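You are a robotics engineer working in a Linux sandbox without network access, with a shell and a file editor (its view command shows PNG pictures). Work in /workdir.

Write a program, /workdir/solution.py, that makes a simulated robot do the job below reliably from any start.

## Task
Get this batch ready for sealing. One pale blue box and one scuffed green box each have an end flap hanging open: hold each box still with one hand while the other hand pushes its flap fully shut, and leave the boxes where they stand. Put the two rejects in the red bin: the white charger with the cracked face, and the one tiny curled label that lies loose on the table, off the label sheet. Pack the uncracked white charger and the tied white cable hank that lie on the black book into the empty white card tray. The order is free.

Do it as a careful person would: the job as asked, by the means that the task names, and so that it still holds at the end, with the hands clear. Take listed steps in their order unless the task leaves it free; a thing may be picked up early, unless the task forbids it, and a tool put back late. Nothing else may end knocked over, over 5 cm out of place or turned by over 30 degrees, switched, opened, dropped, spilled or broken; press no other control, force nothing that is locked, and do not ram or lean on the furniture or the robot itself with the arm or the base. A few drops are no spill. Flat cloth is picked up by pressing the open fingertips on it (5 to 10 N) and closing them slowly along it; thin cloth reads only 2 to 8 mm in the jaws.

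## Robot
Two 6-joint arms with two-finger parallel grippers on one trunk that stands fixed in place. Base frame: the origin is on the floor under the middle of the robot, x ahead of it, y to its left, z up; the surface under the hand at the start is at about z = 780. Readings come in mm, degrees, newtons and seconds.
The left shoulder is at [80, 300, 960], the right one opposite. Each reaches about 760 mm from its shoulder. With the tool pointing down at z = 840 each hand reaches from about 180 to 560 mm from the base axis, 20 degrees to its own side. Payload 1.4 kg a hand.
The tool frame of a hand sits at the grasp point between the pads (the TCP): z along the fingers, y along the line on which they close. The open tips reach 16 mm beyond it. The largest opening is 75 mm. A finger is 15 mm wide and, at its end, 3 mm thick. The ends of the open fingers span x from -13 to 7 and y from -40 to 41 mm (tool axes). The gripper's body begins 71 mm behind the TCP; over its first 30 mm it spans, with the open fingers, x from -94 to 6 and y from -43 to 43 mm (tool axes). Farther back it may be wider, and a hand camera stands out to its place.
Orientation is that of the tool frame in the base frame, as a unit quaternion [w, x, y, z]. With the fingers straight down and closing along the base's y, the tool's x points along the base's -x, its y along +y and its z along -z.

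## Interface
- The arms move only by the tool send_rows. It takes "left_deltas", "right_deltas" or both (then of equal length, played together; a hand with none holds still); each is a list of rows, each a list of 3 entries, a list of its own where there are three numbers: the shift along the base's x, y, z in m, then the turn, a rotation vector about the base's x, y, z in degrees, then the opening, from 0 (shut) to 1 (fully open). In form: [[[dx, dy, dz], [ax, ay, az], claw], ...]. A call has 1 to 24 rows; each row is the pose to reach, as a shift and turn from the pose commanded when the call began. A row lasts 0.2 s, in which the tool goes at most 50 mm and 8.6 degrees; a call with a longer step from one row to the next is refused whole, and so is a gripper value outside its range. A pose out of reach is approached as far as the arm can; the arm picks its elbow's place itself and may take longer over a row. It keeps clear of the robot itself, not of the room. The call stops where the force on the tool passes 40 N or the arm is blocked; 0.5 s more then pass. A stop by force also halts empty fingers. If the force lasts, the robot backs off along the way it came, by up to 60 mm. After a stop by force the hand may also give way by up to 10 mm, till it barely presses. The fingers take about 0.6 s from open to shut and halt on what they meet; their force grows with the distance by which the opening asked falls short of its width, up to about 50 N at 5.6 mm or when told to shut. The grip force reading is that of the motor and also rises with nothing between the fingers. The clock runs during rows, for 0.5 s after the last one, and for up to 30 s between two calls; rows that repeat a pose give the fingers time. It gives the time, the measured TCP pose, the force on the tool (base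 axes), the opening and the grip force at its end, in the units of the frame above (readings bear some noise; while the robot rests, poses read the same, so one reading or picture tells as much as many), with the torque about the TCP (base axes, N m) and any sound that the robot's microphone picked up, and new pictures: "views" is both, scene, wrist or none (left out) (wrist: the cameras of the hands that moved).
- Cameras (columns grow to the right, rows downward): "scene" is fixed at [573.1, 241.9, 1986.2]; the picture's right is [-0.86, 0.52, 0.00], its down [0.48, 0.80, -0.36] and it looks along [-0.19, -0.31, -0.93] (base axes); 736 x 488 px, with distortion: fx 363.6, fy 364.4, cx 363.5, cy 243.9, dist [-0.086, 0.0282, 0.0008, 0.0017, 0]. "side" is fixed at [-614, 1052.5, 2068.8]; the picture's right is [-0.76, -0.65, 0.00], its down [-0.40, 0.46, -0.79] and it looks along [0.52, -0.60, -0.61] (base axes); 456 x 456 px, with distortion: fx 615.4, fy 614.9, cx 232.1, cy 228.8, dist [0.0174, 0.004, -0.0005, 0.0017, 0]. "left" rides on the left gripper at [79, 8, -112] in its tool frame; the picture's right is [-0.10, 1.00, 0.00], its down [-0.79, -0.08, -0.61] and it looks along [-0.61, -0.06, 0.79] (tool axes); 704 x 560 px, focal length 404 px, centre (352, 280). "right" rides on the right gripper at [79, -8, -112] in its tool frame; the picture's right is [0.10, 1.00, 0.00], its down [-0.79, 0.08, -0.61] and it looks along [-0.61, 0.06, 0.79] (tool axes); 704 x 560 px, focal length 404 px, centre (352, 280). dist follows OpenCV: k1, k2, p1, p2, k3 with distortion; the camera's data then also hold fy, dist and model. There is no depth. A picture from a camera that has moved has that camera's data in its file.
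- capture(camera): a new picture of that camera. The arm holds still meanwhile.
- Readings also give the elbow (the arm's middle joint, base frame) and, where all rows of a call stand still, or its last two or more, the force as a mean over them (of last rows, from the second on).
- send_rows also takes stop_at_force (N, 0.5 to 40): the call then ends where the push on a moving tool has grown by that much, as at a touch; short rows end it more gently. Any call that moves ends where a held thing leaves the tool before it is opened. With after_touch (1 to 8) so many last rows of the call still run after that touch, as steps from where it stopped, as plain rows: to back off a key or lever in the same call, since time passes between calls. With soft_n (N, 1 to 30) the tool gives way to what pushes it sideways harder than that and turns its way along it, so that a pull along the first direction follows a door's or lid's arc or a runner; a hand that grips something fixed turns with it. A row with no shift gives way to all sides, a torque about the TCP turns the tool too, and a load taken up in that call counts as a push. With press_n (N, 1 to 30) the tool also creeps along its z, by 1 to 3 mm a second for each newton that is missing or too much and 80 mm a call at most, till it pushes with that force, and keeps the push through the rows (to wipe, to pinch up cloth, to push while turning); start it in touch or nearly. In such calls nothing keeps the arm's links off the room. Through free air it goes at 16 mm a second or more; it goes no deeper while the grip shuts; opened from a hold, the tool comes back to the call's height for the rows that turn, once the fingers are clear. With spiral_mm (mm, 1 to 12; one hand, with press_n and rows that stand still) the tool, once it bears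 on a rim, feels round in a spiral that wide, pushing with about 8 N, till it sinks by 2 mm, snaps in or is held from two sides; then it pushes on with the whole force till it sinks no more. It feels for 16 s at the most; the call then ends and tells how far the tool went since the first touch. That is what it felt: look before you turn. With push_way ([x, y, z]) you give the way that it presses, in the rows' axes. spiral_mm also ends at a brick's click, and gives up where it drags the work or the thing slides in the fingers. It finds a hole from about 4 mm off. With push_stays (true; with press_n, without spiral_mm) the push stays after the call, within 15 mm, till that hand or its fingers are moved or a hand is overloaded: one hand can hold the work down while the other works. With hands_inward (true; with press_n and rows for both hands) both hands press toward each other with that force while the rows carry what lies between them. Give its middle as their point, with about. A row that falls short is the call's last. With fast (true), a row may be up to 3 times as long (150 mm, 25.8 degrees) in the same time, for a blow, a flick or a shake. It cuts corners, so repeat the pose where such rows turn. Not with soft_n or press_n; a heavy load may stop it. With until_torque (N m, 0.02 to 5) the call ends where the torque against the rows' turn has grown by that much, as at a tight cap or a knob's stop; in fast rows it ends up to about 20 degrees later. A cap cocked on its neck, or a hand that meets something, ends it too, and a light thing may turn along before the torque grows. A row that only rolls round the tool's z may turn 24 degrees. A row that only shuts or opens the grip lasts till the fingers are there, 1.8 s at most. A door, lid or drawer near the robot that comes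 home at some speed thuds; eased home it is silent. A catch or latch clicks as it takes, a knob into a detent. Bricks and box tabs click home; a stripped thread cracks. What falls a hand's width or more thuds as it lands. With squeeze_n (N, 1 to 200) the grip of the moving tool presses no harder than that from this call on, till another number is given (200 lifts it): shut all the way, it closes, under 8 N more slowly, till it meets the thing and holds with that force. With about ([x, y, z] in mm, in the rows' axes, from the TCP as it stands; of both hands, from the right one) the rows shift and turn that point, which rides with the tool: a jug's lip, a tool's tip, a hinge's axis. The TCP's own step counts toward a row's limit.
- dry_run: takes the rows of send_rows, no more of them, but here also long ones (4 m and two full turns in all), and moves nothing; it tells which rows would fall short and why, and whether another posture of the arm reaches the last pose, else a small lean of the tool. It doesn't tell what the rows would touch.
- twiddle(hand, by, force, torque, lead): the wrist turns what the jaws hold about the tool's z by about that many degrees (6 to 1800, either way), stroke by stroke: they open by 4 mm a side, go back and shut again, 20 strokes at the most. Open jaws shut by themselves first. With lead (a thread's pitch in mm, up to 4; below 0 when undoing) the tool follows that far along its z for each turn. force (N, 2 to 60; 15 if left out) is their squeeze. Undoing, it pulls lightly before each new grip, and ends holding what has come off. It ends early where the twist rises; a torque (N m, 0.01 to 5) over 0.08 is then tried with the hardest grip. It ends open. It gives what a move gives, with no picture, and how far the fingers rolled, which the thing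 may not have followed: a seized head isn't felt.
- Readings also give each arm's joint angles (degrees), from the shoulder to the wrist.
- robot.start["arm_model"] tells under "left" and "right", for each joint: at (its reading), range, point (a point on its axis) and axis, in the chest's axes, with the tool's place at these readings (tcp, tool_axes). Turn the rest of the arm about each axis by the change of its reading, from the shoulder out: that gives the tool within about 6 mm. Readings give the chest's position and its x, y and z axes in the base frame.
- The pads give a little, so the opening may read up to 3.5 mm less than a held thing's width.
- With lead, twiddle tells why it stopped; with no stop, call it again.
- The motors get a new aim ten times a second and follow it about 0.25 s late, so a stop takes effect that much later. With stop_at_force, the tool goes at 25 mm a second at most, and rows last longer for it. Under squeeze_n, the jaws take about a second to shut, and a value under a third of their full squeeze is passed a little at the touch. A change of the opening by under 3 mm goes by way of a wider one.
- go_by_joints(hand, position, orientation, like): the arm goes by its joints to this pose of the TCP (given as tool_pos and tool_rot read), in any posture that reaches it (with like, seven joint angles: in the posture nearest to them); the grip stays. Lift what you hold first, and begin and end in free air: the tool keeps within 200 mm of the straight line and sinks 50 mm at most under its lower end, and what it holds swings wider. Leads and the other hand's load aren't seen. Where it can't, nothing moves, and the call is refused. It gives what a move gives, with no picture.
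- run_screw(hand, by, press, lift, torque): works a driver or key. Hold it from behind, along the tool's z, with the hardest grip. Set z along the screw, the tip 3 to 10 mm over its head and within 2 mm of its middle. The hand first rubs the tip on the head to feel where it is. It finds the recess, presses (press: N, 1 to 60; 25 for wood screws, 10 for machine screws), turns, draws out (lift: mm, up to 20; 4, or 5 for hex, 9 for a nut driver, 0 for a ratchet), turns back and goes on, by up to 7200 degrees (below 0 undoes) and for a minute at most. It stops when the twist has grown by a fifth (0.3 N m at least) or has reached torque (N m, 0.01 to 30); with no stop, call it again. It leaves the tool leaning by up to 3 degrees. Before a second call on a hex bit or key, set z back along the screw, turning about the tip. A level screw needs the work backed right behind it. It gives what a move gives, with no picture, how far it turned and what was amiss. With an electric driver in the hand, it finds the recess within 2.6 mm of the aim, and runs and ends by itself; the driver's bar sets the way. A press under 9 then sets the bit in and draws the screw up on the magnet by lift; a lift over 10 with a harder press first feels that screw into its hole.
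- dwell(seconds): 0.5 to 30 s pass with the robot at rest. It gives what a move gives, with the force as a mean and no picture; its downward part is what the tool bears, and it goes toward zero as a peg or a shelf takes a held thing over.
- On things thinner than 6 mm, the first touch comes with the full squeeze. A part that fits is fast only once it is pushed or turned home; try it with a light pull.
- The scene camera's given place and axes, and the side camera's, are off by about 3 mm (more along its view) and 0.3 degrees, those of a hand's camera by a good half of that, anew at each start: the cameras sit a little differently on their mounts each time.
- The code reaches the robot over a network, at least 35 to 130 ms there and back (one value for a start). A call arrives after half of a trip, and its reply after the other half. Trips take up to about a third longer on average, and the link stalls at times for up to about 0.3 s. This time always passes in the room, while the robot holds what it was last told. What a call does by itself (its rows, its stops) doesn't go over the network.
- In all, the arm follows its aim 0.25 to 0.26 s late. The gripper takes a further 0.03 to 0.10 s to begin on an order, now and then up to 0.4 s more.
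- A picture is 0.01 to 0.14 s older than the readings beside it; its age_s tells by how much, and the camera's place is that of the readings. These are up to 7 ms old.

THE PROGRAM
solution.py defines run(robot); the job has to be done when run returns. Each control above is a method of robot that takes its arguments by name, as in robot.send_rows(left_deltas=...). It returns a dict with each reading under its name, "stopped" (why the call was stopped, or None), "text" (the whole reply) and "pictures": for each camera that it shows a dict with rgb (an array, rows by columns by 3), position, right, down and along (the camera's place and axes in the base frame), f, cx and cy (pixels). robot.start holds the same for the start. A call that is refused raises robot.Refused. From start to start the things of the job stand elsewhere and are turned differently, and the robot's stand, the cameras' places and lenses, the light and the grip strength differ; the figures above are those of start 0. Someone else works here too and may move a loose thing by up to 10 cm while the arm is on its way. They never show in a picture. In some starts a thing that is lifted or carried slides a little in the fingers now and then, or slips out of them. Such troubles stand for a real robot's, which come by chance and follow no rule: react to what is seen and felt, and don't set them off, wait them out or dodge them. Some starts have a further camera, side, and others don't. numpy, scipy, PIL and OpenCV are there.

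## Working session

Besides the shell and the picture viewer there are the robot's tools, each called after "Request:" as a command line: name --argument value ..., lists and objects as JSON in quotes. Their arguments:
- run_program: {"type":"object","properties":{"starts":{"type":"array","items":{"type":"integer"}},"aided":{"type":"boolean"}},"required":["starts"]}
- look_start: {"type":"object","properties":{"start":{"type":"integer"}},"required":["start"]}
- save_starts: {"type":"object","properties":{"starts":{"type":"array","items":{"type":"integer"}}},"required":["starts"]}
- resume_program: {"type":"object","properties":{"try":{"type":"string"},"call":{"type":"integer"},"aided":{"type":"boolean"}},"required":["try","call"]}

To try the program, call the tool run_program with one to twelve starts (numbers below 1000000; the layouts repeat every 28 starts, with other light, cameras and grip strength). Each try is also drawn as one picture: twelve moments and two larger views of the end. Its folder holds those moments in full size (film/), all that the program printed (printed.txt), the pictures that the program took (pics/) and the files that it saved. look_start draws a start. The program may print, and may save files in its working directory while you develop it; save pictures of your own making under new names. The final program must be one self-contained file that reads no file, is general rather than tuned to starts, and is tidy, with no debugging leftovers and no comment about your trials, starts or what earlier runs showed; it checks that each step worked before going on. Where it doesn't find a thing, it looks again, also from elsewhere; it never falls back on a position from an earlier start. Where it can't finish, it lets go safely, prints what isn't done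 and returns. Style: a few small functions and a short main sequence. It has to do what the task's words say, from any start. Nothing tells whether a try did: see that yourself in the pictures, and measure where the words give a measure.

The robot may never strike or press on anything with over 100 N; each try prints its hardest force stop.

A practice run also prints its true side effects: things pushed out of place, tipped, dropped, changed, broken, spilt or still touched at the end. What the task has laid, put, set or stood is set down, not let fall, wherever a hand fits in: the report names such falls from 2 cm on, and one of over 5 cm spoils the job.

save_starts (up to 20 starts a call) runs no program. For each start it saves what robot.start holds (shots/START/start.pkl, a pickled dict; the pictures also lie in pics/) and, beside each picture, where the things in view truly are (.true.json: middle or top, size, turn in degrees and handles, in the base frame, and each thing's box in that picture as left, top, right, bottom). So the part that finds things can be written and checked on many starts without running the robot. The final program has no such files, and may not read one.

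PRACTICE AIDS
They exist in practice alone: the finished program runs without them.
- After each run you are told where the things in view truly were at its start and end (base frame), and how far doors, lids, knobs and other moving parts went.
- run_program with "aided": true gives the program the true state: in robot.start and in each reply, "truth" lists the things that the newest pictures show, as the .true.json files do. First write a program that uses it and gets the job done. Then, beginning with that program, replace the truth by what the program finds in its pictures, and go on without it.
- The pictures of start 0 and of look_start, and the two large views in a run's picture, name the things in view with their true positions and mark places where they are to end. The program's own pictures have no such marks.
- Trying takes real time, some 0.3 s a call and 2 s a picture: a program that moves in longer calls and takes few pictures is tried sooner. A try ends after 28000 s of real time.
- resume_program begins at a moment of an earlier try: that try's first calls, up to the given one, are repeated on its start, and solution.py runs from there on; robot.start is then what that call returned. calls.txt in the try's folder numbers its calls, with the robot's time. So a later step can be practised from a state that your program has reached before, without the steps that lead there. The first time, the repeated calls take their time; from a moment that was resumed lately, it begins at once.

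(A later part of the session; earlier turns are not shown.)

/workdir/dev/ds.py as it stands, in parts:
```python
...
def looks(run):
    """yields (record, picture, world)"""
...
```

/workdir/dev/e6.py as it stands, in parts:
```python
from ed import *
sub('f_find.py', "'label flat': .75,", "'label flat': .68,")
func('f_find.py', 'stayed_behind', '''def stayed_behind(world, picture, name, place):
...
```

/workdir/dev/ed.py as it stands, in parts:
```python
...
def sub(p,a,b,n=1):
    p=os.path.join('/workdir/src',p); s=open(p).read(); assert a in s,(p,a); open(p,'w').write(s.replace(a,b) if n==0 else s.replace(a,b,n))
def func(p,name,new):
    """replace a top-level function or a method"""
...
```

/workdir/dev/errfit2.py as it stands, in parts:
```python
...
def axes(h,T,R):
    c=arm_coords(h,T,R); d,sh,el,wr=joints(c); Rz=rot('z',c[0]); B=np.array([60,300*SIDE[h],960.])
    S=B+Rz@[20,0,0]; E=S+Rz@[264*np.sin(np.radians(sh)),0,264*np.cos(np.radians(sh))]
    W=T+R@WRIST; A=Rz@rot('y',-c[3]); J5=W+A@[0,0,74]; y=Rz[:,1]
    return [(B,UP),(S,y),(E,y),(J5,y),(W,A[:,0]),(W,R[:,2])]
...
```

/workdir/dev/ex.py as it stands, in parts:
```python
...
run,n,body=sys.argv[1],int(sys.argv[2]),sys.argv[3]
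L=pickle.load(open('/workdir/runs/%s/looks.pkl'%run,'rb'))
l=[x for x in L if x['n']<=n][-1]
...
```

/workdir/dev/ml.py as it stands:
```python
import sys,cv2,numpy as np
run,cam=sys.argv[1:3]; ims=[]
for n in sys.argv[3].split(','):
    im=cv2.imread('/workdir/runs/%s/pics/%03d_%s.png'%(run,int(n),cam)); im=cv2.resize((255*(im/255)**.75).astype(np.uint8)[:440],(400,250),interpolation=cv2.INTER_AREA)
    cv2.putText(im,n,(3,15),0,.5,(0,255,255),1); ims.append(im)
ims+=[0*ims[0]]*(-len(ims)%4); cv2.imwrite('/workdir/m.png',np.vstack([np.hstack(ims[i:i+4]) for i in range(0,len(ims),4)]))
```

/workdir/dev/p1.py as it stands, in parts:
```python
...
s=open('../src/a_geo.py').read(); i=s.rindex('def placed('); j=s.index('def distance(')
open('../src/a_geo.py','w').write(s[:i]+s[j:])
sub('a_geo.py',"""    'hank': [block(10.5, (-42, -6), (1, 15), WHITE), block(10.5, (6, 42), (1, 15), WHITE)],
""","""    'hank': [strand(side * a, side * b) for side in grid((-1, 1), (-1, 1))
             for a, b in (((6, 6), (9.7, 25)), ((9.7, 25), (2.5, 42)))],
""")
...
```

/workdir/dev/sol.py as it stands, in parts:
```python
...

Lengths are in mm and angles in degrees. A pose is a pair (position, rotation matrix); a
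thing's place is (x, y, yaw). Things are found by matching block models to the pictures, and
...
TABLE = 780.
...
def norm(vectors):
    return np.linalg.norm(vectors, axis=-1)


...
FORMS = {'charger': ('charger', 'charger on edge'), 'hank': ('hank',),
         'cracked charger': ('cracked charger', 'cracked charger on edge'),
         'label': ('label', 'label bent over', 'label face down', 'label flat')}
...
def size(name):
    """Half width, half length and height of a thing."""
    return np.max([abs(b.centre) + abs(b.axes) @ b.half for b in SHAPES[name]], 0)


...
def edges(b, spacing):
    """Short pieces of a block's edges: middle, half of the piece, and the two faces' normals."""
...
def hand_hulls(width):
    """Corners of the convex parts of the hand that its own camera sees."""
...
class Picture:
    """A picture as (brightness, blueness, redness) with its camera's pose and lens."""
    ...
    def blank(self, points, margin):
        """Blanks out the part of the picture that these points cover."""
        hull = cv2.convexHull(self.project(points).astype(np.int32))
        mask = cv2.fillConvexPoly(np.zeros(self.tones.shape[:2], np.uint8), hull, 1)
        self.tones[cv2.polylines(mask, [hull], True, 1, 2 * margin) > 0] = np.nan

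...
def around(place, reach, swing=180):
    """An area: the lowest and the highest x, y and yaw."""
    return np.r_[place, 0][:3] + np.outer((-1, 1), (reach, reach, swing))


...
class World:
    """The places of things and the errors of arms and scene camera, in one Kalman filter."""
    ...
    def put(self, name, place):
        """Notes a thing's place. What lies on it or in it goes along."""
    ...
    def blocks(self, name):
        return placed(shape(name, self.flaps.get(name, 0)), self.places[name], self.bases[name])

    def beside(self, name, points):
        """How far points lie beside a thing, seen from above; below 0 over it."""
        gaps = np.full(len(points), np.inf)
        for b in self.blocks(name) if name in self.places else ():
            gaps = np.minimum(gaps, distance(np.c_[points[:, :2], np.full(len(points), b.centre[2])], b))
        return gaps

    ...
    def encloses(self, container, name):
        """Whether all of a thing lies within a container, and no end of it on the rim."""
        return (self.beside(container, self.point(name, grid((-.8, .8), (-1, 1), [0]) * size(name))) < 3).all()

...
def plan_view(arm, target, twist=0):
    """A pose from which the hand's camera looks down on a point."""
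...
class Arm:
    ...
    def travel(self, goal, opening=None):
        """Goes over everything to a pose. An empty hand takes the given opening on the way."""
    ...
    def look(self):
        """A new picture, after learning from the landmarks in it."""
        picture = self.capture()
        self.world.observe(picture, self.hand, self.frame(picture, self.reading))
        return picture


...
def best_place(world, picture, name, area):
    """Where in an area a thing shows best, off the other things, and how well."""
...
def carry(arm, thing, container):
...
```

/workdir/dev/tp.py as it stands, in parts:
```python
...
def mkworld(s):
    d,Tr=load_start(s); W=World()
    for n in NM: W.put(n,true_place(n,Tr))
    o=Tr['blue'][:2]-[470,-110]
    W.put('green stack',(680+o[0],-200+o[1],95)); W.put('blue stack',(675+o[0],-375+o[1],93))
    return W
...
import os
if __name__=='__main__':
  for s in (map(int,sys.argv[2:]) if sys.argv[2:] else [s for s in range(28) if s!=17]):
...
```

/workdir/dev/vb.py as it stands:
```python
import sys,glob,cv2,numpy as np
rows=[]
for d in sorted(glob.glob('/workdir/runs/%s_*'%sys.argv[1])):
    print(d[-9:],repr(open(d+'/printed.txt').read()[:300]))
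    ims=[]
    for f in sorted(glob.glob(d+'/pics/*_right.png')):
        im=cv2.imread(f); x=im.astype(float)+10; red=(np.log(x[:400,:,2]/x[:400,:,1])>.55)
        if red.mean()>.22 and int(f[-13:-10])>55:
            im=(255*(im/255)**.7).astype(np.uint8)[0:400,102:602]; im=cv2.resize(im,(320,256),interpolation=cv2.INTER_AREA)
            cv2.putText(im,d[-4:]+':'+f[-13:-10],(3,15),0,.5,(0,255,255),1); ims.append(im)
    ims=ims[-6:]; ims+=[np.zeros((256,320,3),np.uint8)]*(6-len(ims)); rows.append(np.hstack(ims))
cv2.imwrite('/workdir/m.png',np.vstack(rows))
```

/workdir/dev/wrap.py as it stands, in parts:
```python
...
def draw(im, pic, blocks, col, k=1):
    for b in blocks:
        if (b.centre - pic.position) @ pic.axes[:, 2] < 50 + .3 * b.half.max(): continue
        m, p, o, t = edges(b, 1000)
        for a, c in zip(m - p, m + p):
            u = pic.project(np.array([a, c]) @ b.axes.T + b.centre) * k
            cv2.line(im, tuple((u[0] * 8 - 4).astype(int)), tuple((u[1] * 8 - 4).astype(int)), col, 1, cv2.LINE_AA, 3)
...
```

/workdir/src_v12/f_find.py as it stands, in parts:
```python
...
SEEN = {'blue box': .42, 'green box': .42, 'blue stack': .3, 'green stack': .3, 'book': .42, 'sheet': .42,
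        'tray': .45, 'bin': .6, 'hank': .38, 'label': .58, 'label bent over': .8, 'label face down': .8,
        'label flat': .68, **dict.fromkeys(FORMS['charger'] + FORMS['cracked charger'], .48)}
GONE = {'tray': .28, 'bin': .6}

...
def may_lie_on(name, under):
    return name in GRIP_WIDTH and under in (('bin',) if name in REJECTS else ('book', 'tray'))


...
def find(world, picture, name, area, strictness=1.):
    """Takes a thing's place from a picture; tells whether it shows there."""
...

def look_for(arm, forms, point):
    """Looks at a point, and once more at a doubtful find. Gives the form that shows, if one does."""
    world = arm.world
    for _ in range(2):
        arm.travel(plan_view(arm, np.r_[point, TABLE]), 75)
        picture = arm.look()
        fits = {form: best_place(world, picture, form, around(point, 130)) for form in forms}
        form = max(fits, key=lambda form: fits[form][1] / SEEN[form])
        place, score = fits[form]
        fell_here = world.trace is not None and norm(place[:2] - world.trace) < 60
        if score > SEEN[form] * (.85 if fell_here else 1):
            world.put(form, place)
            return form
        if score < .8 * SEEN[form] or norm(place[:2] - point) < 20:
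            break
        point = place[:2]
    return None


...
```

```bash
cd /workdir/dev; cat > it.py <<'EOF'
from tp import *
import pickle,json,glob,copy
def load(run,n):
    L=pickle.load(open('/workdir/runs/%s/looks.pkl'%run,'rb')); l=[x for x in L if x['n']==n][0]
    fs=sorted(glob.glob('/workdir/runs/%s/pics/*_left.png'%run)); ll=[x for x in L if x['cam']=='left']
    fs=[f for f in fs if not os.path.basename(f).startswith('000')][-len(ll):]
    f=fs[[x['n'] for x in ll].index(n)]
    d=json.load(open(f[:-3]+'json')); d['rgb']=cv2.imread(f)[...,::-1]
    p=Picture(d); p.tones-=l['arm']['zero']; p.position,p.axes=l['arm']['eye']
    for h in hand_hulls(l['arm']['width']): p.blank(h,4)
    p.position,p.axes=l['position'],l['axes']; W=World(); W.__dict__.update(copy.deepcopy(l['world'])); return W,p
def rimless(W,p,m):
    q=copy.copy(p); q.tones=p.tones.copy(); b=W.blocks('tray')[0]
    mid,piece,one,two=edges(b,1000)
    for a,c in zip(mid-piece,mid+piece): q.blank(np.array([a,c])@b.axes.T+b.centre,m)
    return q
if __name__=='__main__':
  for run,n,tr in [('084_start2002',54,'586,56,-121'),('084_start2028',49,'lean 471,175,-76'),('084_start2036',55,'433,34,10'),('084_start2036',61,'433,34,10'),('084_start2043',55,'577,114,82'),('083_start3033',45,'596,53,79'),('083_start3033',57,'596,53,79'),('084_start2002',78,'586,56,-121'),('084_start2043',47,'none'),('084_start2036',48,'none')]:
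    try: W,p=load(run,n)
    except IndexError: print(run,n,'no look'); continue
    for k in FORMS['charger']+('hank',): W.places.pop(k,None)
    print(run,n,tr)
    for m in (0,3,5):
        q=rimless(W,p,m) if m else p
        print('   ',m,*['%s %.2f'%best_place(W,q,f,around(W.places['tray'][:2],110)) for f in FORMS['charger']])
EOF
grep -h "  look" ../runs/084_start2043/log.txt | cut -c1-20 | head -20 | tr '\n' ' '; OMP_NUM_THREADS=1 python3 it.py
```

```text
  look 5 scene True    look 8 left True 0   look 10 left True    look 13 left True    look 16 left True    look 21 right True   look 24 right True   look 27 right True   look 30 right True   look 33 left True    look 35 left True    look 46 left True    look 50 left True    look 55 left True    look 56 left True    look 60 left True    look 63 left True    look 67 left True    look 70 left True    look 72 left True  084_start2002 54 586,56,-121
    0 [554.2  24.2 -31.3] 0.41 [ 552.5   19.4 -120.6] 0.46
    3 [ 603.3   46.3 -120. ] 0.37 [ 583.5   66.1 -122.1] 0.36
    5 [ 603.2   46.4 -120. ] 0.37 [ 583.5   66.1 -122.1] 0.36
084_start2028 49 lean 471,175,-76
    0 [452.6 162.9 -65. ] 0.43 [447.1 170.8 -58.8] 0.47
    3 [ 459.5  168.5 -154.5] 0.25 [471.3 185.  -56.5] 0.30
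    5 [475.  180.7 -42.5] 0.27 [ 584.6   91.6 -171.8] 0.32
084_start2036 55 433,34,10
    0 [420.6   5.2  -3. ] 0.49 [482.3  15.3  -3.5] 0.49
    3 [ 427.    48.6 -171.8] 0.49 [414.4  58.   -4. ] 0.39
    5 [ 426.9   48.7 -171.8] 0.45 [412.1  70.6 -45.9] 0.32
084_start2036 61 433,34,10
    0 [413.4   3.5 -93.3] 0.50 [470.9   2.1 -95.9] 0.57
    3 [422.2  21.5  -2.8] 0.29 [411.6  14.1  -3.8] 0.29
    5 [422.2  21.7  -3. ] 0.29 [411.8  14.7  -4.7] 0.29
084_start2043 55 577,114,82
    0 [577.5 113.5 -97.5] 0.51 [587.6  81.6 -11.7] 0.51
    3 [577.7 113.8 -97.2] 0.44 [671.6  17.6 -81.8] 0.34
    5 [577.5 113.8 -98. ] 0.40 [671.1  16.9 -84.1] 0.35
083_start3033 45 596,53,79
    0 [ 597.6   53.1 -100.7] 0.55 [ 577.2   -2.7 -113.2] 0.48
    3 [ 597.6   53.1 -100.7] 0.41 [666.5 -27.9 -85.1] 0.34
    5 [ 597.6   53.  -100.9] 0.41 [666.2 -28.1 -85.8] 0.36
083_start3033 57 596,53,79
    0 [ 598.2   52.9 -100.8] 0.58 [ 545.2   13.1 -114.4] 0.46
    3 [ 598.8   52.8 -101. ] 0.45 [ 606.2   61.6 -100.8] 0.26
    5 [ 598.3   52.8 -101.5] 0.42 [539.9 118.8 -84.6] 0.30
084_start2002 78 586,56,-121
    0 [ 555.2   20.5 -120.5] 0.43 [ 552.5   20.3 -119.7] 0.48
    3 [684.    4.4 -86. ] 0.33 [ 530.7  101.8 -143.4] 0.32
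    5 [682.9   5.4 -86.5] 0.32 [ 532.2  101.2 -147.2] 0.29
084_start2043 47 no look
084_start2036 48 no look
```

```bash
cd /workdir/dev; python3 - <<'EOF'
from ed import *
func('f_find.py','look_for','''
def without_tray(world, picture):
    """Blanks out the tray's edges, which are as white as the things that go into it."""
    for b in world.blocks('tray') if 'tray' in world.places else ():
        for middle, half in zip(*edges(b, np.inf)[:2]):
            picture.blank(np.array([middle - half, middle + half]) @ b.axes.T + b.centre, 3)
    return picture


def look_for(arm, forms, point):
    """Looks at a point, and once more at a doubtful find. Gives the form that shows, if one does."""
    world = arm.world
    for _ in range(2):
        arm.travel(plan_view(arm, np.r_[point, TABLE]), 75)
        picture = without_tray(world, arm.look()) if may_lie_on(forms[0], 'tray') else arm.look()
        fits = {form: best_place(world, picture, form, around(point, 130)) for form in forms}
        form = max(fits, key=lambda form: fits[form][1] / SEEN[form])
        place, score = fits[form]
        fell_here = world.trace is not None and norm(place[:2] - world.trace) < 60
        in_tray = may_lie_on(form, 'tray') and world.beside('tray', place[None])[0] < -size(form)[0]
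        if score > SEEN[form] * (.85 if fell_here else 1) or in_tray and score > SEEN_IN_TRAY:
            world.put(form, place)
            return form
        if score < .8 * SEEN[form] or norm(place[:2] - point) < 20:
            break
        point = place[:2]
    return None
''')
sub('f_find.py',"edges(b, np.inf)","edges(b, 1000)")
sub('f_find.py',"GONE = {'tray': .28, 'bin': .6}","SEEN_IN_TRAY = .35\nGONE = {'tray': .28, 'bin': .6}")
EOF
sh mk.sh; cat > it2.py <<'EOF'
from it import *
cases=[('084_start%d'%s,n,'empty') for s,n in ((2002,10),(2028,10),(2036,10),(2043,10))]
for r in sorted(glob.glob('/workdir/runs/074_*')): cases.append((os.path.basename(r),None,'empty'))
cases+=[('083_start3033',57,'hank 565,123'),('084_start2002',78,'hank 510,125'),('084_start2028',118,'hank in'),('084_start2028',83,'hank in'),('084_start2036',84,'hank on'),('083_start3033',45,'hank?'),('084_start2043',55,'no hank'),('084_start2036',55,'no hank')]
for run,n,tr in cases[int(sys.argv[1])::2]:
    L=pickle.load(open('/workdir/runs/%s/looks.pkl'%run,'rb'))
    if tr=='empty':
        n=[x['n'] for x in L if x['cam']=='left'][1]
    W,p=load(run,n); forms=FORMS['charger'] if tr=='empty' else ('hank',)
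    for k in FORMS['charger']*(tr=='empty')+('hank',): W.places.pop(k,None)
    if run=='084_start2036' and n==55: W.put('charger',(427,48.6,8))
    if run=='084_start2043' and n==55: W.put('charger',(577,113.6,82))
    if run=='083_start3033' and n==45: W.put('charger',(597.6,53,79))
    p=without_tray(W,p); o=[]
    for f in forms:
        pl,sc=best_place(W,p,f,around(W.places['tray'][:2],35 if tr=='empty' else 110)); o.append('%s %.2f in%.0f'%(pl,sc,W.beside('tray',pl[None])[0]))
    print(run,n,tr,*o,flush=True)
EOF
export OMP_NUM_THREADS=1; python3 it2.py 0 > o1.txt 2>&1 & python3 it2.py 1 > o2.txt 2>&1; wait; cat o1.txt o2.txt
```

```text
084_start2002 10 empty [567.7  50.6 -30.5] 0.10 in-14 [ 581.9   48.1 -120.2] 0.12 in-14
084_start2036 11 empty [410.6   3.   -4.2] 0.16 in-14 [402.5  25.9  -4.9] 0.16 in-14
074_start1009 12 empty [552.3 117.5   3. ] 0.14 in-14 [542.7 112.9   4. ] 0.15 in-14
074_start1021 10 empty [711.9 186.3 -86.3] 0.12 in-14 [695.8 187.8  -0.5] 0.15 in-14
074_start1026 10 empty [480.4 -12.8 -10.2] 0.13 in-14 [470.  -13.9 -10.1] 0.15 in-14
084_start2002 78 hank 510,125 [ 509.7  125.  -141.7] 0.45 in71
084_start2028 83 hank in [511.1 133.1 -20.5] 0.24 in-14
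083_start3033 45 hank? [567.9 121.4 -94.6] 0.46 in14
084_start2036 55 no hank [ 507.5  -71.8 -120.5] 0.19 in47
084_start2028 9 empty [488.7 113.8 -64.8] 0.11 in-14 [ 472.5  126.2 -156.7] 0.11 in-14
084_start2043 10 empty [542.9  85.3 -17. ] 0.11 in-14 [607.8 147.1 -14.8] 0.11 in-14
074_start1019 9 empty [ 460.8   77.8 -176.8] 0.13 in-14 [462.1  83.7 -87. ] 0.12 in-14
074_start1023 10 empty [585.4  36.4 -61.5] 0.10 in-14 [ 562.5   61.3 -150.9] 0.13 in-14
083_start3033 57 hank 565,123 [566.2 121.6 -95.7] 0.48 in13
084_start2028 118 hank in [527.  127.  -21.2] 0.56 in-14
084_start2036 84 hank on [423.2  71.9 -90.5] 0.32 in-14
084_start2043 55 no hank [539.  138.5 -18.4] 0.15 in-10
```

```bash
cd /workdir/dev; python3 - <<'EOF'
from ed import *
sub('f_find.py',"place[None])[0] < -size(form)[0]","place[None])[0] < -10")
sub('f_find.py',"SEEN_IN_TRAY = .35","SEEN_IN_TRAY = .3")
EOF
sh mk.sh; cp sol.py ../solution.py; cp sol.py ../final_v13.py; cp -r ../src ../src_v13; diff ../final_v11.py ../solution.py; python3 -m pyflakes ../solution.py 2>&1 | head; awk 'length>120' ../solution.py; OMP_NUM_THREADS=1 python3 - <<'EOF'
from it import *
class A:
    def __init__(s,W,p): s.world=W; s.p=p
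    def travel(s,*a): pass
    def look(s): return s.p
import sol
sol.plan_view=lambda *a:None
for run,n,forms in (('084_start2002',54,FORMS['charger']),('084_start2036',55,FORMS['charger']),('083_start3033',57,('hank',))):
    W,p=load(run,n)
    for k in forms: W.places.pop(k,None)
    f=sol.look_for(A(W,p),forms,W.places['tray'][:2]); print(f,W.places.get(f),f and W.encloses('tray',f))
W=mkworld(3)
for n,c in (('label','bin'),('cracked charger','bin'),('charger','tray'),('hank','tray')):
    b=W.encloses(c,n); r=carry(W,'right' if c=='bin' else 'left',n,c); print(n,b,W.encloses(c,n))
EOF
```

```text
640a641,644
>     def encloses(self, container, name):
>         """Whether all of a thing lies within a container, and no end of it on the rim."""
>         return (self.beside(container, self.point(name, grid((-.8, .8), (-1, 1), [0]) * size(name))) < 3).all()
> 
916c920
<     """A grasp from above, across the thing's width.
---
>     """A grasp from above, across the thing's width; in a tight spot toward one end of it, or askew.
922,923c926,929
<     skews, tilts, leans = grid(np.arange(0, 360, 10 if tiny else 180), np.arange(-20, 56, 5),
<                                span(4 if tiny else 16, 4)).T
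---
>     ways = grid(np.arange(0, 360, 10), [0]) if tiny else grid(grid((0, 180), span(36, 12)).sum(1),
>                                                               span(.67, .33) * size(name)[1])
>     way, tilts, leans = grid(np.arange(len(ways)), np.arange(-20, 56, 5), span(4 if tiny else 16, 4)).T
>     skews, along = ways[way.astype(int)].T
925,926c931,932
<     middle = world.point(name, (0, -2 * (name != 'label flat'), 0) if tiny else (0, 0, size(name)[2] / 2))
<     positions = middle - axes @ (TIP if tiny else PAD)
---
>     middle = (0, -2 * (name != 'label flat'), 0) if tiny else np.outer(along, (0, 1, 0)) + size(name) * UP / 2
>     positions = world.point(name, middle) - axes @ (TIP if tiny else PAD)
929,930c935,937
<     cost = (1 + tiny) * (.25 * abs(tilts - tilt_wanted) + .9 * abs(leans))
<     cost += .4 * abs(wrap(skews - 90 * (tiny and name != 'label face down'), 180))
---
>     askew = abs(wrap(skews - 90 * (tiny and name != 'label face down'), 180))
>     cost = (1 + tiny) * (.25 * abs(tilts - tilt_wanted) + .9 * abs(leans)) + .4 * (askew + abs(along))
>     cost += 15 * (askew + abs(along) > 0) * (not tiny)
1277a1285
> SEEN_IN_TRAY = .3
1409a1418,1425
> def without_tray(world, picture):
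>     """Blanks out the tray's edges, which are as white as the things that go into it."""
>     for b in world.blocks('tray') if 'tray' in world.places else ():
>         for middle, half in zip(*edges(b, 1000)[:2]):
>             picture.blank(np.array([middle - half, middle + half]) @ b.axes.T + b.centre, 3)
>     return picture
> 
> 
1415c1431
<         picture = arm.look()
---
>         picture = without_tray(world, arm.look()) if may_lie_on(forms[0], 'tray') else arm.look()
1420c1436,1437
<         if score > SEEN[form] * (.85 if fell_here else 1):
---
>         in_tray = may_lie_on(form, 'tray') and world.beside('tray', place[None])[0] < -10
>         if score > SEEN[form] * (.85 if fell_here else 1) or in_tray and score > SEEN_IN_TRAY:
1640c1657
<     if not world.holds(container, name):
---
>     if arm.load or not world.encloses(container, name):
python3.13: No module named pyflakes
charger [ 603.3   46.3 -120. ] True
charger [ 427.    48.6 -171.8] True
hank [566.2 121.6 -95.7] False
label False True
cracked charger False True
charger False True
hank False True
```

Request:
run_program --starts '[3024,3029,3032,3046,4013]'

```text
start 3024: the program ran to its end; ended at 538 s after 241 calls; force stops 0; side effects: none; picture: runs/085_start3024/film.png
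truly, at the start (base frame, mm): unsealed speaker box middle [470.0, -110.0, 811.0], turned -90.0 degrees; flap of the unsealed speaker box middle [379.0, -110.0, 801.0], turned to 51.4 degrees (shut 0.0, open 70.0); scuffed charger box middle [320.0, 60.0, 799.0], turned 0.0 degrees; flap of the scuffed charger box middle [320.0, -28.0, 802.0], turned to 47.6 degrees (shut 0.0, open 70.0); cracked wall charger middle [515.0, -309.0, 793.0], turned 35.0 degrees; curled stray label middle [380.0, -250.0, 780.0], turned -90.0 degrees; wall charger middle [469.0, 406.0, 806.0], turned 160.0 degrees; card tray inside top [490.0, 137.0, 782.0], turned -175.0 degrees; tied cable hank middle [422.0, 338.0, 801.0], turned -87.0 degrees; curled stray label end middle [374.0, -250.0, 784.0], turned to -64.0 degrees (shut 0.0, open 90.0); tally book middle [450.0, 370.0, 786.0], turned 0.0 degrees; rear flap of the scuffed charger box middle [320.0, 134.0, 796.0], turned to 0.0 degrees (shut 0.0, open 70.0); flap of the sealed speaker box marked f middle [608.0, -331.0, 874.0], turned to -0.0 degrees (shut 0.0, open 70.0); card tray middle [490.0, 137.0, 793.0], turned -175.0 degrees; reject bin middle [381.0, -509.0, 842.0], turned 39.0 degrees; pocket speaker middle [476.0, -110.0, 805.0], turned -90.0 degrees
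truly, at the end (base frame, mm): unsealed speaker box middle [470.0, -110.0, 811.0], turned -90.0 degrees; flap of the unsealed speaker box middle [405.0, -110.0, 812.0], turned to -0.0 degrees (shut 0.0, open 70.0); scuffed charger box middle [320.0, 60.0, 799.0], turned 0.0 degrees; flap of the scuffed charger box middle [320.0, -13.0, 796.0], turned to 0.0 degrees (shut 0.0, open 70.0); cracked wall charger middle [362.0, -484.0, 797.0], turned 40.0 degrees; reject bin top [384.0, -513.0, 784.0], turned 39.0 degrees; curled stray label middle [446.0, -573.0, 784.0], turned 147.0 degrees; wall charger middle [497.0, 157.0, 797.0], turned 95.0 degrees; card tray inside top [490.0, 137.0, 782.0], turned -175.0 degrees; tied cable hank middle [495.0, 108.0, 791.0], turned -86.0 degrees; reject bin middle [384.0, -513.0, 842.0], turned 39.0 degrees; tally book middle [450.0, 370.0, 786.0], turned 0.0 degrees
truly, parts that move: flap of the unsealed speaker box turns from 0 (shut) to 70 (open) degrees: 51.4 at the start, -0 to 51.6 on the way, -0 at the end; flap of the scuffed charger box turns from 0 (shut) to 70 (open) degrees: 47.6 at the start, -0 to 47.9 on the way, 0 at the end; curled stray label end turns from 0 (shut) to 90 (open) degrees: -64 at the start, -95.8 to -64 on the way, -95.8 at the end; rear flap of the scuffed charger box turns from 0 (shut) to 70 (open) degrees: 0 at the start, 0 to 0 on the way, 0 at the end; flap of the sealed speaker box marked f turns from 0 (shut) to 70 (open) degrees: -0 at the start, -0 to -0 on the way, -0 at the end; flap of the sealed charger box marked c turns from 0 (shut) to 70 (open) degrees: 0 at the start, 0 to 0 on the way, 0 at the end; flap of the sealed speaker box marked d turns from 0 (shut) to 70 (open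) degrees: 0 at the start, 0 to 0 on the way, 0 at the end; seal end of the loosely sealed speaker box turns from 0 (shut) to 90 (open) degrees: 22 at the start, 22 to 22 on the way, 22 at the end

start 3029: the program ran to its end; ended at 539 s after 246 calls; force stops 0; side effects: none; picture: runs/085_start3029/film.png
truly, at the start (base frame, mm): unsealed speaker box middle [520.0, -110.0, 811.0], turned -90.0 degrees; flap of the unsealed speaker box middle [429.0, -110.0, 801.0], turned to 51.4 degrees (shut 0.0, open 70.0); scuffed charger box middle [370.0, 60.0, 799.0], turned 0.0 degrees; flap of the scuffed charger box middle [370.0, -28.0, 802.0], turned to 47.6 degrees (shut 0.0, open 70.0); cracked wall charger middle [524.0, -244.0, 793.0], turned 50.0 degrees; reject bin top [397.0, -531.0, 784.0], turned -96.0 degrees; curled stray label middle [430.0, -250.0, 780.0], turned -90.0 degrees; wall charger middle [500.0, 425.0, 806.0], turned -44.0 degrees; card tray inside top [531.0, 113.0, 782.0], turned 9.0 degrees; tied cable hank middle [490.0, 289.0, 801.0], turned -73.0 degrees; tally book middle [500.0, 370.0, 786.0], turned 0.0 degrees; rear flap of the scuffed charger box middle [370.0, 134.0, 796.0], turned to 0.0 degrees (shut 0.0, open 70.0); reject bin middle [397.0, -531.0, 842.0], turned -96.0 degrees; pocket speaker middle [526.0, -110.0, 805.0], turned -90.0 degrees; card tray middle [531.0, 113.0, 793.0], turned 9.0 degrees; seal end of the sealed speaker box marked f middle [661.0, -332.0, 903.0], turned to 90.0 degrees (shut 0.0, open 90.0)
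truly, at the end (base frame, mm): unsealed speaker box middle [521.0, -109.0, 811.0], turned -90.0 degrees; flap of the unsealed speaker box middle [455.0, -109.0, 812.0], turned to -0.0 degrees (shut 0.0, open 70.0); scuffed charger box middle [370.0, 60.0, 799.0], turned 0.0 degrees; flap of the scuffed charger box middle [370.0, -14.0, 796.0], turned to 0.0 degrees (shut 0.0, open 70.0); cracked wall charger middle [383.0, -525.0, 797.0], turned 71.0 degrees; reject bin top [397.0, -531.0, 784.0], turned -96.0 degrees; wall charger middle [519.0, 131.0, 797.0], turned -74.0 degrees; card tray inside top [531.0, 112.0, 782.0], turned 9.0 degrees; tied cable hank middle [538.0, 85.0, 791.0], turned -85.0 degrees; reject bin middle [397.0, -531.0, 842.0], turned -96.0 degrees
truly, parts that move: flap of the unsealed speaker box turns from 0 (shut) to 70 (open) degrees: 51.4 at the start, -0 to 51.4 on the way, -0 at the end; flap of the scuffed charger box turns from 0 (shut) to 70 (open) degrees: 47.6 at the start, -0 to 47.8 on the way, 0 at the end; rear flap of the scuffed charger box turns from 0 (shut) to 70 (open) degrees: 0 at the start, 0 to 0 on the way, 0 at the end; seal end of the sealed speaker box marked f turns from 0 (shut) to 90 (open) degrees: 90 at the start, 90 to 90 on the way, 90 at the end; flap of the sealed charger box marked c turns from 0 (shut) to 70 (open) degrees: 0 at the start, 0 to 0 on the way, 0 at the end; flap of the loosely sealed speaker box turns from 0 (shut) to 70 (open) degrees: -0 at the start, -0 to -0 on the way, -0 at the end; end of the label in the first column of the first  turns from 0 (shut) to 90 (open) degrees: -0 at the start, -0 to -0 on the way, -0 at the end; end of the label in the second column of the first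 turns from 0 (shut) to 90 (open) degrees: -0 at the start, -0 to -0 on the way, -0 at the end

start 3032: the program ran to its end; ended at 575 s after 246 calls; force stops 0; side effects: none; picture: runs/085_start3032/film.png
truly, at the start (base frame, mm): unsealed speaker box middle [570.0, -60.0, 811.0], turned -90.0 degrees; flap of the unsealed speaker box middle [479.0, -60.0, 801.0], turned to 51.4 degrees (shut 0.0, open 70.0); scuffed charger box middle [420.0, 110.0, 799.0], turned 0.0 degrees; flap of the scuffed charger box middle [420.0, 22.0, 802.0], turned to 47.6 degrees (shut 0.0, open 70.0); cracked wall charger middle [557.0, -243.0, 793.0], turned -123.0 degrees; reject bin top [506.0, -499.0, 784.0], turned -38.0 degrees; wall charger middle [520.0, 421.0, 806.0], turned -69.0 degrees; card tray inside top [574.0, 214.0, 782.0], turned 127.0 degrees; tied cable hank middle [592.0, 335.0, 801.0], turned -82.0 degrees; rear flap of the scuffed charger box middle [420.0, 184.0, 796.0], turned to 0.0 degrees (shut 0.0, open 70.0); card tray middle [420.0, 110.0, 796.0], turned 0.0 degrees; tally book middle [550.0, 420.0, 786.0], turned 0.0 degrees; card tray middle [574.0, 214.0, 793.0], turned 127.0 degrees; reject bin middle [506.0, -499.0, 842.0], turned -38.0 degrees; pocket speaker middle [576.0, -60.0, 805.0], turned -90.0 degrees; flap of the sealed speaker box marked f middle [708.0, -281.0, 874.0], turned to -0.0 degrees (shut 0.0, open 70.0)
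truly, at the end (base frame, mm): unsealed speaker box middle [576.0, -61.0, 811.0], turned -90.0 degrees; flap of the unsealed speaker box middle [511.0, -61.0, 812.0], turned to -0.0 degrees (shut 0.0, open 70.0); scuffed charger box middle [420.0, 111.0, 799.0], turned 0.0 degrees; flap of the scuffed charger box middle [420.0, 37.0, 796.0], turned to 0.0 degrees (shut 0.0, open 70.0); cracked wall charger middle [498.0, -507.0, 797.0], turned -38.0 degrees; reject bin top [506.0, -499.0, 784.0], turned -37.0 degrees; wall charger middle [552.0, 208.0, 797.0], turned -149.0 degrees; card tray inside top [574.0, 214.0, 782.0], turned 126.0 degrees; tied cable hank middle [600.0, 230.0, 791.0], turned -143.0 degrees; reject bin middle [506.0, -499.0, 842.0], turned -37.0 degrees
truly, parts that move: flap of the unsealed speaker box turns from 0 (shut) to 70 (open) degrees: 51.4 at the start, -0 to 51.5 on the way, -0 at the end; flap of the scuffed charger box turns from 0 (shut) to 70 (open) degrees: 47.6 at the start, -0 to 48.2 on the way, 0 at the end; rear flap of the scuffed charger box turns from 0 (shut) to 70 (open) degrees: 0 at the start, 0 to 0 on the way, 0 at the end; flap of the sealed speaker box marked f turns from 0 (shut) to 70 (open) degrees: -0 at the start, -0 to -0 on the way, -0 at the end; flap of the loosely sealed speaker box turns from 0 (shut) to 70 (open) degrees: -0 at the start, -0 to -0 on the way, -0 at the end; flap of the sealed speaker box marked d turns from 0 (shut) to 70 (open) degrees: 0 at the start, 0 to 0 on the way, 0 at the end; flap of the sealed speaker box marked e turns from 0 (shut) to 70 (open) degrees: 0 at the start, 0 to 0 on the way, 0 at the end; flap of the sealed charger box marked c turns from 0 (shut) to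 70 (open) degrees: 0 at the start, 0 to 0 on the way, 0 at the end

start 3046: the program ran to its end; ended at 1635 s after 551 calls; force stops 0; side effects: none; picture: runs/085_start3046/film.png
truly, at the start (base frame, mm): unsealed speaker box middle [470.0, -210.0, 811.0], turned -90.0 degrees; flap of the unsealed speaker box middle [379.0, -210.0, 801.0], turned to 51.4 degrees (shut 0.0, open 70.0); scuffed charger box middle [320.0, -40.0, 799.0], turned 0.0 degrees; flap of the scuffed charger box middle [320.0, -128.0, 802.0], turned to 47.6 degrees (shut 0.0, open 70.0); cracked wall charger middle [417.0, -412.0, 793.0], turned 85.0 degrees; reject bin top [438.0, -564.0, 784.0], turned 112.0 degrees; curled stray label middle [380.0, -350.0, 780.0], turned -90.0 degrees; wall charger middle [499.0, 283.0, 806.0], turned 20.0 degrees; card tray inside top [493.0, 16.0, 782.0], turned 126.0 degrees; tied cable hank middle [444.0, 205.0, 801.0], turned -91.0 degrees; curled stray label end middle [374.0, -350.0, 784.0], turned to -64.0 degrees (shut 0.0, open 90.0); tally book middle [450.0, 270.0, 786.0], turned 0.0 degrees; pocket speaker middle [476.0, -210.0, 805.0], turned -90.0 degrees; flap of the sealed charger box marked c middle [602.0, -321.0, 832.0], turned to 0.0 degrees (shut 0.0, open 70.0); seal label middle [596.0, -319.0, 811.0], turned 97.0 degrees; flap of the sealed charger box marked b middle [598.0, -319.0, 799.0], turned to 0.0 degrees (shut 0.0, open 70.0)
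truly, at the end (base frame, mm): unsealed speaker box middle [471.0, -210.0, 811.0], turned -90.0 degrees; flap of the unsealed speaker box middle [406.0, -210.0, 812.0], turned to -0.0 degrees (shut 0.0, open 70.0); scuffed charger box middle [320.0, -39.0, 799.0], turned 0.0 degrees; flap of the scuffed charger box middle [320.0, -113.0, 796.0], turned to 0.0 degrees (shut 0.0, open 70.0); cracked wall charger middle [402.0, -578.0, 797.0], turned 113.0 degrees; reject bin top [438.0, -563.0, 784.0], turned 113.0 degrees; wall charger middle [483.0, -2.0, 797.0], turned 36.0 degrees; card tray inside top [493.0, 16.0, 782.0], turned 126.0 degrees; tied cable hank middle [525.0, 35.0, 791.0], turned -143.0 degrees; reject bin middle [438.0, -563.0, 842.0], turned 113.0 degrees
truly, parts that move: flap of the unsealed speaker box turns from 0 (shut) to 70 (open) degrees: 51.4 at the start, -0 to 51.5 on the way, -0 at the end; flap of the scuffed charger box turns from 0 (shut) to 70 (open) degrees: 47.6 at the start, -0 to 48.2 on the way, 0 at the end; curled stray label end turns from 0 (shut) to 90 (open) degrees: -64 at the start, -90.7 to 125 on the way, 118.9 at the end; flap of the sealed charger box marked c turns from 0 (shut) to 70 (open) degrees: 0 at the start, 0 to 0 on the way, 0 at the end; flap of the sealed charger box marked b turns from 0 (shut) to 70 (open) degrees: 0 at the start, 0 to 0 on the way, 0 at the end; seal end of the sealed speaker box marked f turns from 0 (shut) to 90 (open) degrees: 90 at the start, 90 to 90 on the way, 90 at the end; end of the label in the first column of the first  turns from 0 (shut) to 90 (open) degrees: -0 at the start, -0 to -0 on the way, -0 at the end; end of the label in the second column of the first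 turns from 0 (shut) to 90 (open) degrees: -0 at the start, -0 to -0 on the way, -0 at the end

start 4013: the program ran to its end; ended at 562 s after 267 calls; force stops 0; side effects: none; picture: runs/085_start4013/film.png
truly, at the start (base frame, mm): unsealed speaker box middle [570.0, -160.0, 811.0], turned -90.0 degrees; flap of the unsealed speaker box middle [479.0, -160.0, 801.0], turned to 51.4 degrees (shut 0.0, open 70.0); scuffed charger box middle [420.0, 10.0, 799.0], turned 0.0 degrees; flap of the scuffed charger box middle [420.0, -78.0, 802.0], turned to 47.6 degrees (shut 0.0, open 70.0); cracked wall charger middle [547.0, -281.0, 793.0], turned 76.0 degrees; reject bin top [419.0, -446.0, 784.0], turned -177.0 degrees; curled stray label middle [480.0, -300.0, 780.0], turned -90.0 degrees; wall charger middle [511.0, 366.0, 806.0], turned 78.0 degrees; card tray inside top [588.0, 38.0, 782.0], turned 156.0 degrees; tied cable hank middle [524.0, 279.0, 801.0], turned 174.0 degrees; curled stray label end middle [474.0, -300.0, 784.0], turned to -64.0 degrees (shut 0.0, open 90.0); reject bin middle [419.0, -446.0, 842.0], turned -177.0 degrees; tally book middle [550.0, 320.0, 786.0], turned 0.0 degrees; rear flap of the scuffed charger box middle [420.0, 84.0, 796.0], turned to 0.0 degrees (shut 0.0, open 70.0); flap of the sealed charger box marked b middle [698.0, -269.0, 799.0], turned to 0.0 degrees (shut 0.0, open 70.0); seal end of the sealed speaker box marked f middle [711.0, -382.0, 903.0], turned to 90.0 degrees (shut 0.0, open 90.0)
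truly, at the end (base frame, mm): unsealed speaker box middle [573.0, -160.0, 811.0], turned -90.0 degrees; flap of the unsealed speaker box middle [508.0, -160.0, 812.0], turned to -0.0 degrees (shut 0.0, open 70.0); scuffed charger box middle [420.0, 10.0, 799.0], turned 0.0 degrees; flap of the scuffed charger box middle [420.0, -63.0, 796.0], turned to 0.0 degrees (shut 0.0, open 70.0); cracked wall charger middle [416.0, -423.0, 797.0], turned 3.0 degrees; reject bin top [419.0, -446.0, 784.0], turned -177.0 degrees; wall charger middle [605.0, 56.0, 797.0], turned 78.0 degrees; card tray inside top [588.0, 38.0, 782.0], turned 156.0 degrees; tied cable hank middle [583.0, 5.0, 791.0], turned 66.0 degrees; reject bin middle [419.0, -446.0, 842.0], turned -177.0 degrees
truly, parts that move: flap of the unsealed speaker box turns from 0 (shut) to 70 (open) degrees: 51.4 at the start, -0 to 51.4 on the way, -0 at the end; flap of the scuffed charger box turns from 0 (shut) to 70 (open) degrees: 47.6 at the start, -0 to 47.9 on the way, 0 at the end; curled stray label end turns from 0 (shut) to 90 (open) degrees: -64 at the start, -86.7 to -64 on the way, -86.5 at the end; rear flap of the scuffed charger box turns from 0 (shut) to 70 (open) degrees: 0 at the start, 0 to 0 on the way, 0 at the end; flap of the sealed charger box marked b turns from 0 (shut) to 70 (open) degrees: 0 at the start, 0 to 0 on the way, 0 at the end; seal end of the sealed speaker box marked f turns from 0 (shut) to 90 (open) degrees: 90 at the start, 90 to 90 on the way, 90 at the end; flap of the loosely sealed speaker box turns from 0 (shut) to 70 (open) degrees: -0 at the start, -0 to -0 on the way, -0 at the end; end of the label in the first column of the first  turns from 0 (shut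) to 90 (open) degrees: -0 at the start, -0 to -0 on the way, -0 at the end
```

```bash
cd /workdir/dev; python3 vb.py 085; cp ../m.png ../m2.png; ls -l --time-style=full-iso ../runs/085_*/printed.txt ../runs/085_*/solution.py | cut -c30-; ls ../runs/085_start3046/pics | grep right.png | cut -c1-3 | tr '\n' ' '; python3 ml.py 085_start3046 right $(ls ../runs/085_start3046/pics | grep right.png | cut -c1-3 | sed -n '6,29p' | paste -sd,)
```

```text
start3024 ''
start3029 ''
start3032 ''
start3046 ''
start4013 ''
0 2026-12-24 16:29:27.891751519 +0000 ../runs/085_start3024/printed.txt
8 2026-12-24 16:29:27.370579466 +0000 ../runs/085_start3024/solution.py
0 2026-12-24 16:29:28.243121800 +0000 ../runs/085_start3029/printed.txt
8 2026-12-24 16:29:27.728824852 +0000 ../runs/085_start3029/solution.py
0 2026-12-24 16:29:28.096348808 +0000 ../runs/085_start3032/printed.txt
8 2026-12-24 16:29:27.551147975 +0000 ../runs/085_start3032/solution.py
0 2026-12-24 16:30:22.495795565 +0000 ../runs/085_start3046/printed.txt
8 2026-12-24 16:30:21.987027161 +0000 ../runs/085_start3046/solution.py
0 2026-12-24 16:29:27.713635152 +0000 ../runs/085_start4013/printed.txt
8 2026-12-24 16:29:27.185596764 +0000 ../runs/085_start4013/solution.py
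000 028 031 034 036 042 045 048 061 065 068 080 086 089 092 097 101 104 107 110 113 116 119 122 124 127 132 135 139 142 146 148 151 155 159 175 179 182 201 284 286 317 325 339 346 348 351 360 363 366 380 385 387 390 399 402 404 407 418 421 424 441 445 447 450 455 458 460 469 474 476 489 494 496 499 504 507 509 519 522 526 541 545 547 550 554 556 558 566 569 572 589 593 595 
```

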